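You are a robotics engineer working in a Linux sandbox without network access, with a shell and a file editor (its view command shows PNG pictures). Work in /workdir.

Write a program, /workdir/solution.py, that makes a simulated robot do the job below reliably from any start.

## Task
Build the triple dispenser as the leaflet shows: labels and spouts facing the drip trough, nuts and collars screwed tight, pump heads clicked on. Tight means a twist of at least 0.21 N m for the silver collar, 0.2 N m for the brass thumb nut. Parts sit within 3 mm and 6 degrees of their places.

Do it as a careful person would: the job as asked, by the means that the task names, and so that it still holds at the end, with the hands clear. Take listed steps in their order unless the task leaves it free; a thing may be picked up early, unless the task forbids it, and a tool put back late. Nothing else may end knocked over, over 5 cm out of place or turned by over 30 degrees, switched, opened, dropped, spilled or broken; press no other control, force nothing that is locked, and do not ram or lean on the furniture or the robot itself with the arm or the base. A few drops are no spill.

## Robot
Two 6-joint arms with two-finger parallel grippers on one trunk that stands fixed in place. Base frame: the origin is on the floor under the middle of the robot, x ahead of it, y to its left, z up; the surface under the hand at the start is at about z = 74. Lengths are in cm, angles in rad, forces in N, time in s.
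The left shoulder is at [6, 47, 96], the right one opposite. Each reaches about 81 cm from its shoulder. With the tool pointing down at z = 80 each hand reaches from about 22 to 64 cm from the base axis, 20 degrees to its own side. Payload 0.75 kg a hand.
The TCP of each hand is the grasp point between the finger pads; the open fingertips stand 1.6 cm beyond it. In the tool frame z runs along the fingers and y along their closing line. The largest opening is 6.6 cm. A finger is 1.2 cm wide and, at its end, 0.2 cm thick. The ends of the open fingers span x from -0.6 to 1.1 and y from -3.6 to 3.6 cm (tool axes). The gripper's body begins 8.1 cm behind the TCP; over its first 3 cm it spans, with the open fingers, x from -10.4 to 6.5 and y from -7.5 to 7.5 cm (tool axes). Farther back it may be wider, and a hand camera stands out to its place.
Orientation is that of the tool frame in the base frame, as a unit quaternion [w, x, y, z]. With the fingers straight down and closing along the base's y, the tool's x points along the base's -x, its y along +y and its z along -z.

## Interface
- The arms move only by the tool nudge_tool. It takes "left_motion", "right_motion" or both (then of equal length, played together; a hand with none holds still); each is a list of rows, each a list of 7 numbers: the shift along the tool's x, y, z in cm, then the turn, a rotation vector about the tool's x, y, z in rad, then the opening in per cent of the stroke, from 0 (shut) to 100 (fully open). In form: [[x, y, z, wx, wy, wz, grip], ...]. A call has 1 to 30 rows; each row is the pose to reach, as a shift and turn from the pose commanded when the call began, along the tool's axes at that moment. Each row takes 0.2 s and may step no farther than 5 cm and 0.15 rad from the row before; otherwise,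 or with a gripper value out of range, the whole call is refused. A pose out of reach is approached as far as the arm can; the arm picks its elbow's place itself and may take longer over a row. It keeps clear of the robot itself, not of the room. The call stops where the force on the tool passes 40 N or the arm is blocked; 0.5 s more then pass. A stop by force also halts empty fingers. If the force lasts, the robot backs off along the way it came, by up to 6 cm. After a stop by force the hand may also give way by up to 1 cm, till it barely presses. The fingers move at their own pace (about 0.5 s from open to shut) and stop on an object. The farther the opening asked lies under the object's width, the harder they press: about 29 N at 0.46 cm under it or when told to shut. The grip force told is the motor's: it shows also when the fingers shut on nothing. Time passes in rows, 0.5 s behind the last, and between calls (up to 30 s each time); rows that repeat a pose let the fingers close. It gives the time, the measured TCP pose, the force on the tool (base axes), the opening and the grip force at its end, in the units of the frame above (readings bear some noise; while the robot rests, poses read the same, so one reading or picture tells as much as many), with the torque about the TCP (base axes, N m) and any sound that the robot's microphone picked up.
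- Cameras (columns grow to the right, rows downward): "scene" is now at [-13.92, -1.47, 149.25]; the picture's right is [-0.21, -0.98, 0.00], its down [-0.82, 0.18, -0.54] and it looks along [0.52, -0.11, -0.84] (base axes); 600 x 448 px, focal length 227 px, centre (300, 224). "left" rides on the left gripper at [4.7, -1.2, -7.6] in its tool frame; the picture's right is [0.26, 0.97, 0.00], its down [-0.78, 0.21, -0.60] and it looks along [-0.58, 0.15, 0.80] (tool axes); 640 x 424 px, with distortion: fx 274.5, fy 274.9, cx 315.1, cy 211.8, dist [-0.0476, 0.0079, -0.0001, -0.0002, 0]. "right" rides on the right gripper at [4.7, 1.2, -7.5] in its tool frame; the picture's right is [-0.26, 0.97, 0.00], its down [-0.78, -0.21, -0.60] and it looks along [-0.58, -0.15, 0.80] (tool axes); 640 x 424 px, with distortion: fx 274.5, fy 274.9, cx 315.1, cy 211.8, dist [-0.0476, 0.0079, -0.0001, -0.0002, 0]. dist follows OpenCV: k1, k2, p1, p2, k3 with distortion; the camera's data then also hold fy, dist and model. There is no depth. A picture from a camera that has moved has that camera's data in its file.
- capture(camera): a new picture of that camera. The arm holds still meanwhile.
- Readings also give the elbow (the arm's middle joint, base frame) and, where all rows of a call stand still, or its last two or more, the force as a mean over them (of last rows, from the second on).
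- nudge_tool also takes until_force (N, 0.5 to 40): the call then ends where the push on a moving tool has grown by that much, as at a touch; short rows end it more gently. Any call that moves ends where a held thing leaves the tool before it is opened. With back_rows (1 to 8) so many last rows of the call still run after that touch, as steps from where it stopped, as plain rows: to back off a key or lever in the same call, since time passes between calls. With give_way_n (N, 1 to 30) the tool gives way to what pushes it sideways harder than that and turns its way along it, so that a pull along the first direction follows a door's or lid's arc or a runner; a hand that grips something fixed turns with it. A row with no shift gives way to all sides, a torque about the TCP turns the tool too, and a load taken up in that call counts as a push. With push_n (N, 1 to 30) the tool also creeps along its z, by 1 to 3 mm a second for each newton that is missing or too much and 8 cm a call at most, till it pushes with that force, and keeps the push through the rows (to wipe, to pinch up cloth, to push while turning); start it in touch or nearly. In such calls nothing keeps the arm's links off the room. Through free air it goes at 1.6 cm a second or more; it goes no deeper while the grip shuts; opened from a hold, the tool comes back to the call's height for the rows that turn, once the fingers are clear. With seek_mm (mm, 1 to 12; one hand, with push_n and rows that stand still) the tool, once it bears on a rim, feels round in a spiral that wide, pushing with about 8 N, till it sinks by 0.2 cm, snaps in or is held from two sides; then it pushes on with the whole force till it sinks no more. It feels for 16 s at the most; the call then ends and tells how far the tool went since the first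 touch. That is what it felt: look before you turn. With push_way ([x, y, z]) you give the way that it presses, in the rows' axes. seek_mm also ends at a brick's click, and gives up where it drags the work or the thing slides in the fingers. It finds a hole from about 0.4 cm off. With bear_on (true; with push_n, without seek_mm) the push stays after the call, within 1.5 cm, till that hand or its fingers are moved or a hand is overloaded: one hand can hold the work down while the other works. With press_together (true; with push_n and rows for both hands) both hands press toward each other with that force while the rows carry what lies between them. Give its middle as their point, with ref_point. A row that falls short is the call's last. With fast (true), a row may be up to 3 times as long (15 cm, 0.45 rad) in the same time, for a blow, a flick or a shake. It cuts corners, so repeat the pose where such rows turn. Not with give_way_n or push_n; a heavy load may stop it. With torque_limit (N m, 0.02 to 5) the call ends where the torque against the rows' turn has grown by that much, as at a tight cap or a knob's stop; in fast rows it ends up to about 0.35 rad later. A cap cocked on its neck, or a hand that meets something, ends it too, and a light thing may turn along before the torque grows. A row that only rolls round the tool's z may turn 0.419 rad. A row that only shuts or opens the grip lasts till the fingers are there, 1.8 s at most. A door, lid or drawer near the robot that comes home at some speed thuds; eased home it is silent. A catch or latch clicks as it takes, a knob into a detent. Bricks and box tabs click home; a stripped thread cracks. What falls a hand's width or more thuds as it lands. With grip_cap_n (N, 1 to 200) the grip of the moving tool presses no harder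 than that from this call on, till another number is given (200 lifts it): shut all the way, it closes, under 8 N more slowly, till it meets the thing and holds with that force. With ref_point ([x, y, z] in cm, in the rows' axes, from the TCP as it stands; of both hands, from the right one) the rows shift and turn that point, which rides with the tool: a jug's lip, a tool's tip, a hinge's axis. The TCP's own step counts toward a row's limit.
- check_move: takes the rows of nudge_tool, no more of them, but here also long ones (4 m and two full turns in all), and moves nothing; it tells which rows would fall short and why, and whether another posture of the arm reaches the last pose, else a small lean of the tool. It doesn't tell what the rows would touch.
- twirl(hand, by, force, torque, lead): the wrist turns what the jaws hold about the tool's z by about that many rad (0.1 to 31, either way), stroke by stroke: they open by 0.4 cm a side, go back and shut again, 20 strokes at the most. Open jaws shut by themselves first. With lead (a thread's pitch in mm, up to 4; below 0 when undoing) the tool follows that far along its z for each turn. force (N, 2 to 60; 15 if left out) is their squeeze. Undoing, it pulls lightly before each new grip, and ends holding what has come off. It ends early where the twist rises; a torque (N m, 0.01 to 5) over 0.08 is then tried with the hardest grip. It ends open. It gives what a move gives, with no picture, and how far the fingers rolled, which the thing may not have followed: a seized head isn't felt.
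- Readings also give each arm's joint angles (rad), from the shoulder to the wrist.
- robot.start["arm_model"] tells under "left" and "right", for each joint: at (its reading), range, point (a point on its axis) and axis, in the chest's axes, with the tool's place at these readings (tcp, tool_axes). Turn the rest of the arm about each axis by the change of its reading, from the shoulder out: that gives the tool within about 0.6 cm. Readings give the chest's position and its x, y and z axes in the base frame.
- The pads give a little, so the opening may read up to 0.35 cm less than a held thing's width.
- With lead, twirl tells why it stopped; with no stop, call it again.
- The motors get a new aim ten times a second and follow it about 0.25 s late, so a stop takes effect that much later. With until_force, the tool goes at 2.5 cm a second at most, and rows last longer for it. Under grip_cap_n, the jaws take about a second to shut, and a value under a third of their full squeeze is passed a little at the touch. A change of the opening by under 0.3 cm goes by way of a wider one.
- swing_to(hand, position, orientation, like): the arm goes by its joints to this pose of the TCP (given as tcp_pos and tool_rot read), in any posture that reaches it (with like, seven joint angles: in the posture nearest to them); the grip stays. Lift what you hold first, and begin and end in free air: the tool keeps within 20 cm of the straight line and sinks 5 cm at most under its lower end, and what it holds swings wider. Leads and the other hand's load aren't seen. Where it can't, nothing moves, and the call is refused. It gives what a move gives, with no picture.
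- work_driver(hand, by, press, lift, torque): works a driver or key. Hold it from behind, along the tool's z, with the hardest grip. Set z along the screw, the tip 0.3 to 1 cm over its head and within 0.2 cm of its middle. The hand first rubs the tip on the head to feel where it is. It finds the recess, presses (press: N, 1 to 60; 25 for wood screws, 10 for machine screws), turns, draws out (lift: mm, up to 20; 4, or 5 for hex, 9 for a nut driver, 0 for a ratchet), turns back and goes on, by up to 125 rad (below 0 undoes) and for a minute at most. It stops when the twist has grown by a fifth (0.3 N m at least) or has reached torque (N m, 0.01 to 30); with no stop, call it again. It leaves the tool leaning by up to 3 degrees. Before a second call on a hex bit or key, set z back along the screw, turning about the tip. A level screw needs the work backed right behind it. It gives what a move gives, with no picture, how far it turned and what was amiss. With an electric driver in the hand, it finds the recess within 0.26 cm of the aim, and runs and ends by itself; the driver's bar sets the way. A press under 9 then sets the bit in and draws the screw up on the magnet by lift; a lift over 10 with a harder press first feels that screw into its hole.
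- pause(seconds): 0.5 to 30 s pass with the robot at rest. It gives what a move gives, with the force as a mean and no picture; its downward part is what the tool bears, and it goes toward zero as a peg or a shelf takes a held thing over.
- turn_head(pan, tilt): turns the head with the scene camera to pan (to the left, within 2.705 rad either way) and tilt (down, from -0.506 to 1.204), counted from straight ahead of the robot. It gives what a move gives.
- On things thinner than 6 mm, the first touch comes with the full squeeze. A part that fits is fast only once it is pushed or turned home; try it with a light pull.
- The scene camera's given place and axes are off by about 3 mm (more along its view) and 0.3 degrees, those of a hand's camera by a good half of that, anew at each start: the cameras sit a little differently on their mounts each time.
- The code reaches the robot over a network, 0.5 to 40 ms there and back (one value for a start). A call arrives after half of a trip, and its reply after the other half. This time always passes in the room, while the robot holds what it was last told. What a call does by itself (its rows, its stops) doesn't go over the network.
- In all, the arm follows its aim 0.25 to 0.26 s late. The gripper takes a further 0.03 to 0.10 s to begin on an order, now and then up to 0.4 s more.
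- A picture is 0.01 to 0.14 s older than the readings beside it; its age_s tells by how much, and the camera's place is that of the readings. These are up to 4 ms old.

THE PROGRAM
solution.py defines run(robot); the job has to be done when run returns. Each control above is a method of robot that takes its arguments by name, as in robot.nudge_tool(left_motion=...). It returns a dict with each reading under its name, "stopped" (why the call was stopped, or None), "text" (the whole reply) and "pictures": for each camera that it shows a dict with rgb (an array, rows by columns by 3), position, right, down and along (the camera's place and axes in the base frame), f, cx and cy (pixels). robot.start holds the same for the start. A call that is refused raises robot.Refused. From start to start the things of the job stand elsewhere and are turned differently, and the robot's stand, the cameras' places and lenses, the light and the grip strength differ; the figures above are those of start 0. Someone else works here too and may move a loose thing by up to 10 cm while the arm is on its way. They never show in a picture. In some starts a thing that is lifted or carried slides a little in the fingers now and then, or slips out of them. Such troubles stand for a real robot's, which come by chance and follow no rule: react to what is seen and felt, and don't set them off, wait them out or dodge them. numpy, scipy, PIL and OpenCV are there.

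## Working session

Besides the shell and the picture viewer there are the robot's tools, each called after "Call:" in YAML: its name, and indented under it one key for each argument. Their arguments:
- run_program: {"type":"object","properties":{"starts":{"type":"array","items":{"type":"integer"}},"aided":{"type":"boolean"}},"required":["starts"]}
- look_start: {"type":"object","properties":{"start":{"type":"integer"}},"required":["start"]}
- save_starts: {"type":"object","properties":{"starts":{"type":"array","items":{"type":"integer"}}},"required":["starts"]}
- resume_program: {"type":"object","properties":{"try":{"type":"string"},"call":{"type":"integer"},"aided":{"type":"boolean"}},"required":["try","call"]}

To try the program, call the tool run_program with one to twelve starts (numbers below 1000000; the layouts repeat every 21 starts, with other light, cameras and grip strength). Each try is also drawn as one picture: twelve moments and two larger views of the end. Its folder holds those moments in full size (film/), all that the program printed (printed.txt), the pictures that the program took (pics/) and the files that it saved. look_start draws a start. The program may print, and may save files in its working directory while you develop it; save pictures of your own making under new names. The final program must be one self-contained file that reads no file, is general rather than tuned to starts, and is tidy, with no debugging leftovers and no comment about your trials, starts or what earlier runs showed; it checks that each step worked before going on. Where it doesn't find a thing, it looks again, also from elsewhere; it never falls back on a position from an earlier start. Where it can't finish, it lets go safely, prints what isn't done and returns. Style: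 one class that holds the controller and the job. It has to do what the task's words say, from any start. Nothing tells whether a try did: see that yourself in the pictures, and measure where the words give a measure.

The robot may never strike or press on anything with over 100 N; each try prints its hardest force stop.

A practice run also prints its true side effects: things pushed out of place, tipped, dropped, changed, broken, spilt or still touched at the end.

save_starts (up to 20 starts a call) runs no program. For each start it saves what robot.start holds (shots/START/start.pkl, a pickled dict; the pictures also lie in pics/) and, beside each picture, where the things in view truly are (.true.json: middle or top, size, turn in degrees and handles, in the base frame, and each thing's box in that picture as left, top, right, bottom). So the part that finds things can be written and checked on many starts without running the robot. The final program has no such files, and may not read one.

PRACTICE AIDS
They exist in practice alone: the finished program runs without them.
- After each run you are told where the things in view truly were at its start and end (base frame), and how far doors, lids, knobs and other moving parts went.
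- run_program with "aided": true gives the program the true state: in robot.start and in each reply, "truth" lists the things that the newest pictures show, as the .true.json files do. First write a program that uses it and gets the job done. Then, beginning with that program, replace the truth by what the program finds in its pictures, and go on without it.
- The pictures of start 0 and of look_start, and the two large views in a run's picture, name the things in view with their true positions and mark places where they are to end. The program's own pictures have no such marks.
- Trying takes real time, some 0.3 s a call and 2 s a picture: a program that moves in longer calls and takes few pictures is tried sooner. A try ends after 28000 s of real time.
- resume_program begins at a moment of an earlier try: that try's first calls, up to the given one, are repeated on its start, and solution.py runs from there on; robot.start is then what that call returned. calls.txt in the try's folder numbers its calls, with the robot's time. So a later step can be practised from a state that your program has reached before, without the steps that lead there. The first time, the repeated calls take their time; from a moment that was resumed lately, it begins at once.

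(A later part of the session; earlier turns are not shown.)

View /workdir/v/a.png

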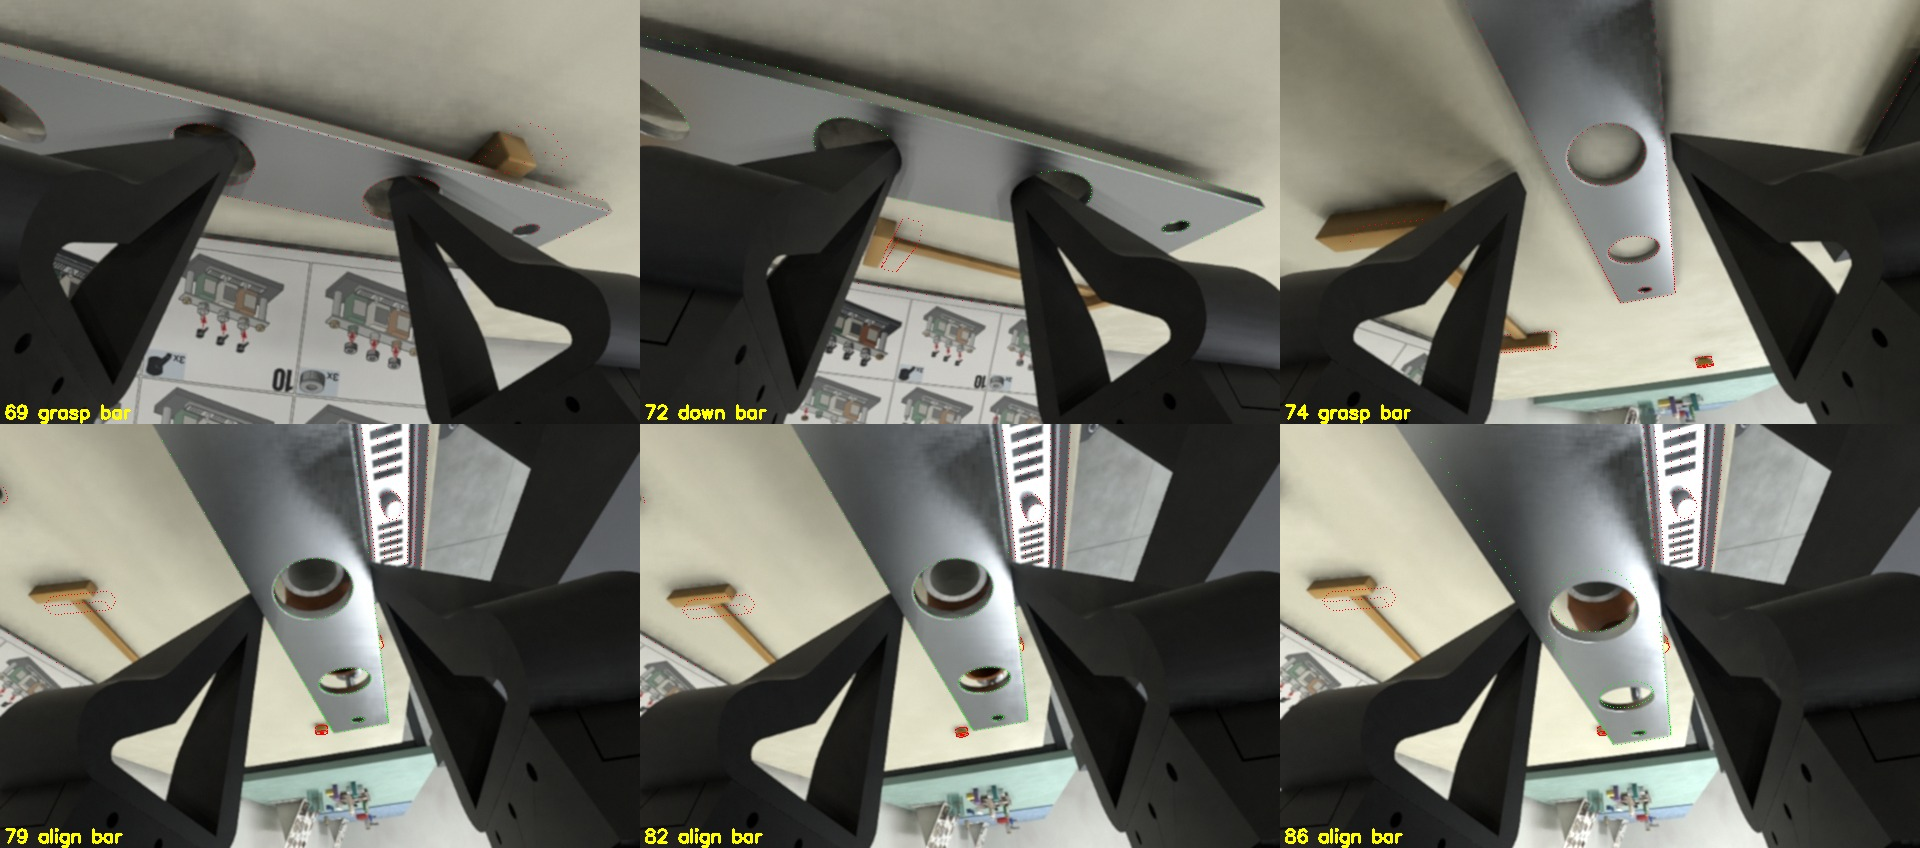

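```bash
cd /workdir; wc -l src/*.py exp/*.py; cat src/a_geom.py src/b_shape.py src/c_parts.py
```

```text
    76 src/a_geom.py
   135 src/b_shape.py
   145 src/c_parts.py
   200 src/d_view.py
    73 src/e_kin.py
   348 src/f_world.py
   114 src/g_find.py
   216 src/h_plan.py
   183 src/i_ctrl.py
   164 src/j_see.py
   189 src/k_hand.py
   104 src/l_job.py
     0 src/z_run.py
    77 exp/dev.py
    55 exp/fric.py
    37 exp/fric2.py
    19 exp/grip.py
    13 exp/survey.py
  2148 total
from functools import cache, cached_property, lru_cache

import cv2
import numpy as np
from scipy import ndimage
from scipy.linalg import block_diag
from scipy.spatial.transform import Rotation

TABLE = 74.0
UP = np.array([0.0, 0.0, 1.0])
DOWN = np.diag([-1.0, 1.0, -1.0])


# ------------------------------------------------------------------ poses

def turn(vec):
    """Rotation matrix of a rotation vector."""
    return cv2.Rodrigues(np.asarray(vec, float))[0]


def turn_of(rot):
    """Rotation vector of a rotation matrix."""
    return Rotation.from_matrix(rot).as_rotvec()


def pose(pos=(0, 0, 0), rot=None):
    out = np.eye(4)
    out[:3, 3] = pos
    if rot is not None:
        out[:3, :3] = rot
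    return out


def standing(x, y, yaw=0.0, z=TABLE):
    return pose((x, y, z), turn((0, 0, yaw)))


def inv(T):
    return pose(-T[:3, :3].T @ T[:3, 3], T[:3, :3].T)


def apply(T, pts):
    return np.asarray(pts, float) @ T[:3, :3].T + T[:3, 3]


def shifted(T, by):
    return pose(T[:3, 3] + by, T[:3, :3])


def stepped(T, step, pivot=None):
    """T shifted by step[:3] and turned by step[3:] about a pivot, both in the outer frame."""
    pivot = T[:3, 3] if pivot is None else pivot
    rot = turn(step[3:])
    return pose(rot @ (T[:3, 3] - pivot) + pivot + step[:3], rot @ T[:3, :3])


def gap(A, B):
    """The step that takes pose A to pose B."""
    return np.r_[B[:3, 3] - A[:3, 3], turn_of(B[:3, :3] @ A[:3, :3].T)]


def spins(T, count):
    """T turned about its own z in count equal steps."""
    return [T @ pose(rot=turn((0, 0, 2 * np.pi * k / count))) for k in range(count)]


def yaw_of(T):
    return np.arctan2(T[1, 0], T[0, 0])


def wrap(angle, period=2 * np.pi):
    return (angle + period / 2) % period - period / 2


def norm(vec):
    return float(np.linalg.norm(vec))


# ------------------------------------------------------------------ shapes

class Shape:
    """A part as upright prisms with rounded corners, and the edges that a camera sees of it."""

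    def __init__(self):
        self.solids = np.zeros((0, 7))
        self.points = np.zeros((0, 3))
        self.tangents = np.zeros((0, 3))
        self.weights = np.zeros(0)
        self.walls = []

    def line(self, start, end, weight=1.0, pitch=0.3):
        start, end = np.asarray(start, float), np.asarray(end, float)
        count = max(2, int(norm(end - start) / pitch))
        along = (np.arange(count) + 0.5) / count
        self._add(start + along[:, None] * (end - start),
                  np.tile((end - start) / norm(end - start), (count, 1)), weight)
        return self

    def rim(self, x, y, a, b, r, z, weight=1.0):
        """A level outline with half sizes a, b and corner radius r."""
        for k in range(4):
            c, s = np.cos(k * np.pi / 2), np.sin(k * np.pi / 2)
            out, side = (a, b) if k % 2 == 0 else (b, a)
            if side - r > 0.2:
                mid, half = np.array([x + c * out, y + s * out, z]), np.array([-s, c, 0]) * (side - max(r, 0.1))
                self.line(mid - half, mid + half, weight)
            if r > 0.25:
                count = int(np.clip(r * 7, 3, 12))
                angle = (k + (np.arange(count) + 0.5) / count) * np.pi / 2
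                cs, sn = np.cos(angle), np.sin(angle)
                self._add(np.c_[x + np.sign(cs) * (a - r) + r * cs, y + np.sign(sn) * (b - r) + r * sn, z + 0 * cs],
                          np.c_[-sn, cs, 0 * cs], weight)
        return self

    def ring(self, x, y, r, z, weight=1.0):
        return self.rim(x, y, r, r, r, z, weight)

    def solid(self, x, y, a, b, r, z0, z1, top=1.0, foot=1.0, wall=1.0):
        """A prism that hides what lies behind it; top, foot and wall weigh its edges."""
        self.solids = np.vstack([self.solids, [x, y, a, b, r, z0, z1]])
        for z, weight in ((z1, top), (z0, foot)):
            if weight:
                self.rim(x, y, a, b, r, z, weight)
        if wall:
            self.walls.append((x, y, a, b, r, z0, z1, wall))
        return self

    def round(self, x, y, r, z0, z1, **weights):
        return self.solid(x, y, r, r, r, z0, z1, **weights)

    def filler(self, x0, x1, y0, y1, z0, z1):
        return self.solid((x0 + x1) / 2, (y0 + y1) / 2, (x1 - x0) / 2, (y1 - y0) / 2, 0, z0, z1, 0, 0, 0)

    def _add(self, points, tangents, weight):
        self.points = np.vstack([self.points, points])
        self.tangents = np.vstack([self.tangents, tangents])
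        self.weights = np.r_[self.weights, np.full(len(points), weight)]

    def edges(self, eye):
        """Points, tangents and weights of the fixed edges and of the outlines seen from eye."""
        points, weights = [self.points], [self.weights]
        for x, y, a, b, r, z0, z1, weight in self.walls:
            corners = np.array([[1, 1], [1, -1], [-1, -1], [-1, 1]]) * (a - r, b - r) + (x, y) - eye[:2]
            dist = np.hypot(*corners.T)
            if (dist < r * 1.02 + 1e-6).any() or (abs(eye[0] - x) < a and abs(eye[1] - y) < b):
                continue
            middle = np.arctan2(y - eye[1], x - eye[0])
            bearing = wrap(np.arctan2(corners[:, 1], corners[:, 0]) - middle)
            count = max(2, int((z1 - z0) / 0.3))
            heights = z0 + (z1 - z0) * (np.arange(count) + 0.5) / count
            for side in (-1, 1):
                graze = bearing + side * np.arcsin(r / dist)
                k = np.argmax(side * graze)
                spot = eye[:2] + np.sqrt(dist[k] ** 2 - r * r) * np.array(
                    [np.cos(middle + graze[k]), np.sin(middle + graze[k])])
                points.append(np.c_[np.tile(spot, (count, 1)), heights])
                weights.append(np.full(count, weight))
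        points = np.vstack(points)
        tangents = np.vstack([self.tangents, np.tile(UP, (len(points) - len(self.points), 1))])
        return points, tangents, np.concatenate(weights)

    @cached_property
    def corners(self):
        """For each solid, points whose hull is about that solid."""
        x, y, a, b, r, z0, z1 = self.solids.T[:, :, None]
        angle = (np.arange(24) + 0.5) * np.pi / 6
        cs, sn = np.cos(angle), np.sin(angle)
        return np.stack([x + np.sign(cs) * (a - r) + r * cs, y + np.sign(sn) * (b - r) + r * sn,
                         np.where(np.arange(24) < 12, z0, z1)], -1)

    @cached_property
    def skin(self):
        """Points all over the solids' sides."""
        points = []
        for x, y, a, b, r, z0, z1 in self.solids:
            for z in np.linspace(z0, z1, 2 + int((z1 - z0) / 2.5)):
                ring = Shape().rim(x, y, max(a, 0.26), max(b, 0.26), max(r, 0.26), z).points
                points.append(ring[::3])
        return np.vstack(points)

    @cached_property
    def box(self):
        corners = self.corners.reshape(-1, 3)
        return corners.min(0) - 0.1, corners.max(0) + 0.1

    def hides(self, eye, points, slack=0.03):
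        """Which of the points lie behind this shape for an eye, all in the shape's frame."""
        x, y, a, b, r, z0, z1 = self.solids.T
        way = (points - eye)[:, None, :]
        way = np.where(np.abs(way) < 1e-9, 1e-9, way)
        is_round = r >= np.maximum(a, b) - 1e-6
        cut = np.where(is_round, 0, 0.3 * r) + slack
        low = (np.c_[x - a + cut, y - b + cut, z0 + slack] - eye) / way
        high = (np.c_[x + a - cut, y + b - cut, z1 - slack] - eye) / way
        enter, leave = np.minimum(low, high).max(2), np.maximum(low, high).min(2)
        off = np.c_[x, y] - eye[:2]
        qa, qb = (way[..., :2] ** 2).sum(2), (way[..., :2] * off).sum(2)
        disc = qb * qb - qa * ((off ** 2).sum(1) - (r - slack) ** 2)
        root = np.sqrt(np.maximum(disc, 0))
        enter = np.where(is_round, np.maximum(enter, (qb - root) / qa), enter)
        leave = np.where(is_round, np.minimum(leave, (qb + root) / qa), leave)
        return ((enter < leave) & (enter < 1) & (leave > 0)).any(1)

    def distance(self, points):
        """Distance of points in the shape's frame to its solids, below 0 inside."""
        x, y, a, b, r, z0, z1 = self.solids.T
        dx = np.abs(points[:, None, 0] - x) - (a - r)
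        dy = np.abs(points[:, None, 1] - y) - (b - r)
        flat = np.hypot(np.maximum(dx, 0), np.maximum(dy, 0)) + np.minimum(np.maximum(dx, dy), 0) - r
        tall = np.abs(points[:, None, 2] - (z0 + z1) / 2) - (z1 - z0) / 2
        return (np.hypot(np.maximum(flat, 0), np.maximum(tall, 0)) + np.minimum(np.maximum(flat, tall), 0)).min(1)


# ------------------------------------------------------------------ the parts

# The rack's frame has x along the row of bottles and the trough on its -y side.
PLATE, POCKET, ROW, GUTTER, PITCH, ROD, ROD_TOP = 2.1, 0.75, 2.24, -3.46, 7.0, 12.8, 12.5
BOTTLE, SLEEVE, BAR, NUT, COLLAR, FLANGE, PUMP = 12.6, 8.6, 0.5, 1.2, 1.8, 9.55, 12.9
OPEN, TIP = 6.62, 1.58


def rack_shape():
    shape = Shape().filler(-14.8, 14.8, -6.25, 6.25, 0, POCKET)
    for y0, y1 in ((-6.25, GUTTER - 1.92), (GUTTER + 1.92, ROW - 2.71), (ROW + 2.71, 6.25)):
        shape.filler(-14.8, 14.8, y0, y1, 0, PLATE)
    for side in (-1, 1):
        shape.filler(*sorted((side * 2.71, side * 4.29)), -1.6, 6.25, 0, PLATE)
        shape.filler(*sorted((side * 9.71, side * 14.8)), -1.6, 6.25, 0, PLATE)
        shape.filler(*sorted((side * 10.12, side * 14.8)), -6.25, 0, 0, PLATE)
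        shape.round(side * ROD, ROW, 0.39, PLATE, ROD_TOP, top=0.3, foot=0)
    shape.rim(0, 0, 14.8, 6.25, 0, PLATE).rim(0, 0, 14.8, 6.25, 0, 0.22, 0.5)
    for x, y, a, b in [(0, GUTTER, 10.12, 1.92)] + [(k * PITCH, ROW, 2.71, 2.71) for k in (-1, 0, 1)]:
        shape.rim(x, y, a, b, 0, PLATE, 0.7).rim(x, y, a, b, 0, POCKET, 0.15)
    return shape


def trough_shape():
    shape = Shape().filler(-9.8, 9.8, -1.7, 1.7, 0, 0.28)
    for side in (-1, 1):
        shape.filler(-9.7, 9.7, *sorted((side * 1.52, side * 1.8)), 0.1, 2.55)
        shape.filler(*sorted((side * 9.72, side * 10)), -1.5, 1.5, 0.1, 2.55)
    shape.walls.append((0, 0, 10, 1.8, 0.4, 0, 2.6, 0.5))
    return shape.rim(0, 0, 10, 1.8, 0.4, 2.55).rim(0, 0, 10, 1.8, 0.4, 0.1, 0.5).rim(0, 0, 9.72, 1.52, 0.1, 2.55)


def grid_shape():
    shape = Shape().solid(0, 0, 9.5, 1.4, 0, 1.85, 2.05, foot=0, wall=0)
    for side in (-1, 1):
        shape.round(side * 3.5, 0, 0.66, 2.05, 3.4, foot=0.3).filler(*sorted((side * 9.3, side * 9.5)), -1.4, 1.4, 0, 1.9)
    for x in (k * PITCH + slot * 0.8 for k in (-1, 0, 1) for slot in range(-2, 3)):
        for side in (-1, 1):
            shape.line((x + side * 0.24, -0.8, 2.05), (x + side * 0.24, 0.8, 2.05), 0.3, 0.5)
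    return shape


def bottle_shape():
    shape = Shape().solid(0, 0, 2.6, 2.6, 0.6, 0.1, 8.7, top=0.3, foot=0.5).solid(0, 0, 1.9, 1.9, 0.6, 8.7, 9.4, 0, 0, 0)
    return shape.round(0, 0, 1.22, 9.4, BOTTLE, foot=0, wall=0.5).ring(0, 0, 0.93, BOTTLE, 2)


def bar_shape():
    shape = Shape().solid(0, 0, 14.6, 2.15, 0, 0, BAR, foot=0.5, wall=0)
    for x, r in ((-ROD, 0.45), (-PITCH, 1.44), (0, 1.44), (PITCH, 1.44), (ROD, 0.45)):
        shape.ring(x, 0, r, BAR)
    return shape


def ring_shape(outer, hole, height, side=1.0):
    return Shape().round(0, 0, outer, 0, height, foot=0.3, wall=side).ring(0, 0, hole, height)


def pump_shape():
    shape = Shape().round(0, 0, 0.2, 0, 7, top=0, foot=0.5).round(0, 0, 0.6, 7, FLANGE, top=0, foot=0, wall=0.5)
    shape.round(0, 0, 1.24, FLANGE, 9.73, foot=0.5, wall=0)
    return shape.round(0, 0, 0.68, 9.73, 11.1, foot=0.3).round(0, 0, 0.32, 11.1, PUMP, foot=0.3)


def head_shape():
    return Shape().round(0, 0, 1.2, 0, 2, foot=0.2, wall=0.5).solid(0, -2.7, 0.35, 1.7, 0, 1.3, 1.85, foot=0.5)


def stand_shape():
    shape = Shape().solid(0, 0, 8.5, 2, 0, 9.85, 10.6, foot=0.5).solid(0, 0, 8.5, 3.5, 0, 0, 0.7, foot=0.5)
    return shape.filler(-8.5, -7.8, -2, 2, 0, 10).filler(7.8, 8.5, -2, 2, 0, 10)


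def rest_shape():
    shape = Shape().filler(-9.5, 9.5, -0.8, 0.8, 0, 0.6)
    return shape.solid(-9.5, 0, 0.6, 3, 0, 0, 1.4).solid(9.5, 0, 0.6, 3, 0, 0, 1.4)


def leaflet_shape():
    shape = Shape().filler(-21.2, 21.2, 0, 6, 0, 1).line((-21.2, -0.1, 0.3), (21.2, -0.1, 0.3), pitch=1)
    for side in (-21.3, 21.3):
        shape.line((side, 0, 0.3), (side, 15.4, 26.3), pitch=1)
    for step in range(10):
        shape.filler(-21.2, 21.2, 1.54 * step, 1.54 * step + 2, 2.63 * step, 2.63 * step + 2.63)
    return shape


class Grip:
    """Where the pads hold a part: a spot, the lowest level of the fingertips, the width, the closing lines."""

    def __init__(self, spot, floor, width, ways=(0,), spare=2.4, leans=(0,), cost=0.0, offset=0.2):
        self.spot, self.floor, self.width, self.ways = np.array(spot, float), floor, width, np.radians(ways)
        self.opening, self.loose = min(width + spare, OPEN), width + 1.0
        self.leans, self.cost, self.offset = np.radians(leans), cost, offset

    def tool(self, way, pitch, lean=0.0):
        """The tool's pose in the part's frame."""
        rot = turn((0, 0, way - np.pi / 2)) @ turn((lean, 0, 0)) @ turn((0, pitch, 0)) @ DOWN
        depth = (self.spot[2] - self.floor - 0.5 * abs(rot[2, 0])) / max(-rot[2, 2], 0.05)
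        return pose(self.spot - rot @ (self.offset, 0, TIP - np.clip(depth, 0.1, 1.3)), rot)


class Kind:
    """A kind of thing: its shape and paint, the levels and turns at which it is sought, and its grips.

    alike tells how many turns about the upright look the same, 0 for a round thing; doubts are turns
    in degrees that colour alone does not tell apart.
    """

    def __init__(self, name, shape, paint, levels, alike, grips=(), turns=None, doubts=(0,)):
        self.name, self.shape, self.paint, self.levels, self.alike, self.grips = name, shape, paint, levels, alike, grips
        self.turns, self.doubts = turns or (0, 2 * np.pi / alike if alike else 0), doubts


def bottle_kind(name, paint):
    neck = Grip((0, 0, 11.6), 10.5, 2.44, range(0, 360, 15))
    return Kind(name, bottle_shape(), paint, [4, 8, 11.5], 1, [neck], (0, np.pi / 2), (0, -30, 30))


ALONG, ACROSS = (0, 180), (90, 270)
KINDS = {kind.name: kind for kind in (
    Kind("rack", rack_shape(), "black", [0.6], 1, [Grip((0, -1, 1.7), 1.0, 1.07, ACROSS, 1.8, (0, -8, 8))] + [
        Grip((x, 1.6, 1.7), 1.0, 1.58, ALONG, 1.8, (0, -8, 8), 1.5) for x in (-3.5, 3.5)], (0, np.pi), (0, 180)),
    Kind("leaflet", leaflet_shape(), "white", [0.5], 1, turns=(-2.0, -1.1)),
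    Kind("stand", stand_shape(), "wood", [0.5, 10.3], 2),
    Kind("rest", rest_shape(), "wood", [1.0], 2),
    bottle_kind("shampoo", "brown"), bottle_kind("conditioner", "white"), bottle_kind("body wash", "green"),
    Kind("bar", bar_shape(), "steel", [1.8], 2, [Grip((0, 0, 0.3), -0.1, 4.3, ACROSS, 1.6, offset=0.3)] + [
        Grip((x, 0, 0.3), -0.3, 4.4, ALONG, 1.6, (0, -5, 5), 1.0, 0.3) for x in (-3.5, 3.5)]),
    Kind("trough", trough_shape(), "steel", [0.2], 2, [
        Grip((x, 0, 2.2), 1.5, 3.6, ACROSS, cost=abs(x) / 6) for x in (0, -3, 3)]),
    Kind("grid", grid_shape(), "steel", [2.0], 2, [
        Grip((x, 0, 2.9), 2.15, 1.32, range(0, 360, 15), 1.4) for x in (-3.5, 3.5)]),
    Kind("sleeve", ring_shape(1.07, 0.52, SLEEVE, 0.5), "steel", [8.4], 0, [Grip((0, 0, 7.5), 6.3, 2.14)]),
    Kind("nut", ring_shape(1.3, 0.41, NUT), "brass", [0.8], 0, [Grip((0, 0, 0.75), 0.15, 2.6, offset=0.0)]),
    Kind("collar", ring_shape(1.66, 0.74, COLLAR), "steel", [1.2], 0, [Grip((0, 0, 1.2), 0.3, 3.32, offset=0.0)]),
    Kind("head", head_shape(), "black", [1.6], 1, [
        Grip((0, 0, 1.3), 0.3, 2.4, [way + off for way in ALONG for off in (0, -15, 15, -30, 30)])]),
    Kind("pump", pump_shape(), "white", [9.6], 0, [Grip((0, 0, 10.6), 9.8, 1.36)]),
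)}
BOTTLES = ("shampoo", "conditioner", "body wash")
STOCK = ({"stand": 1, "shampoo": 1, "body wash": 1, "trough": 1, "grid": 1, "bar": 1, "nut": 2},
         {"conditioner": 1, "head": 3, "sleeve": 2, "collar": 3})
```

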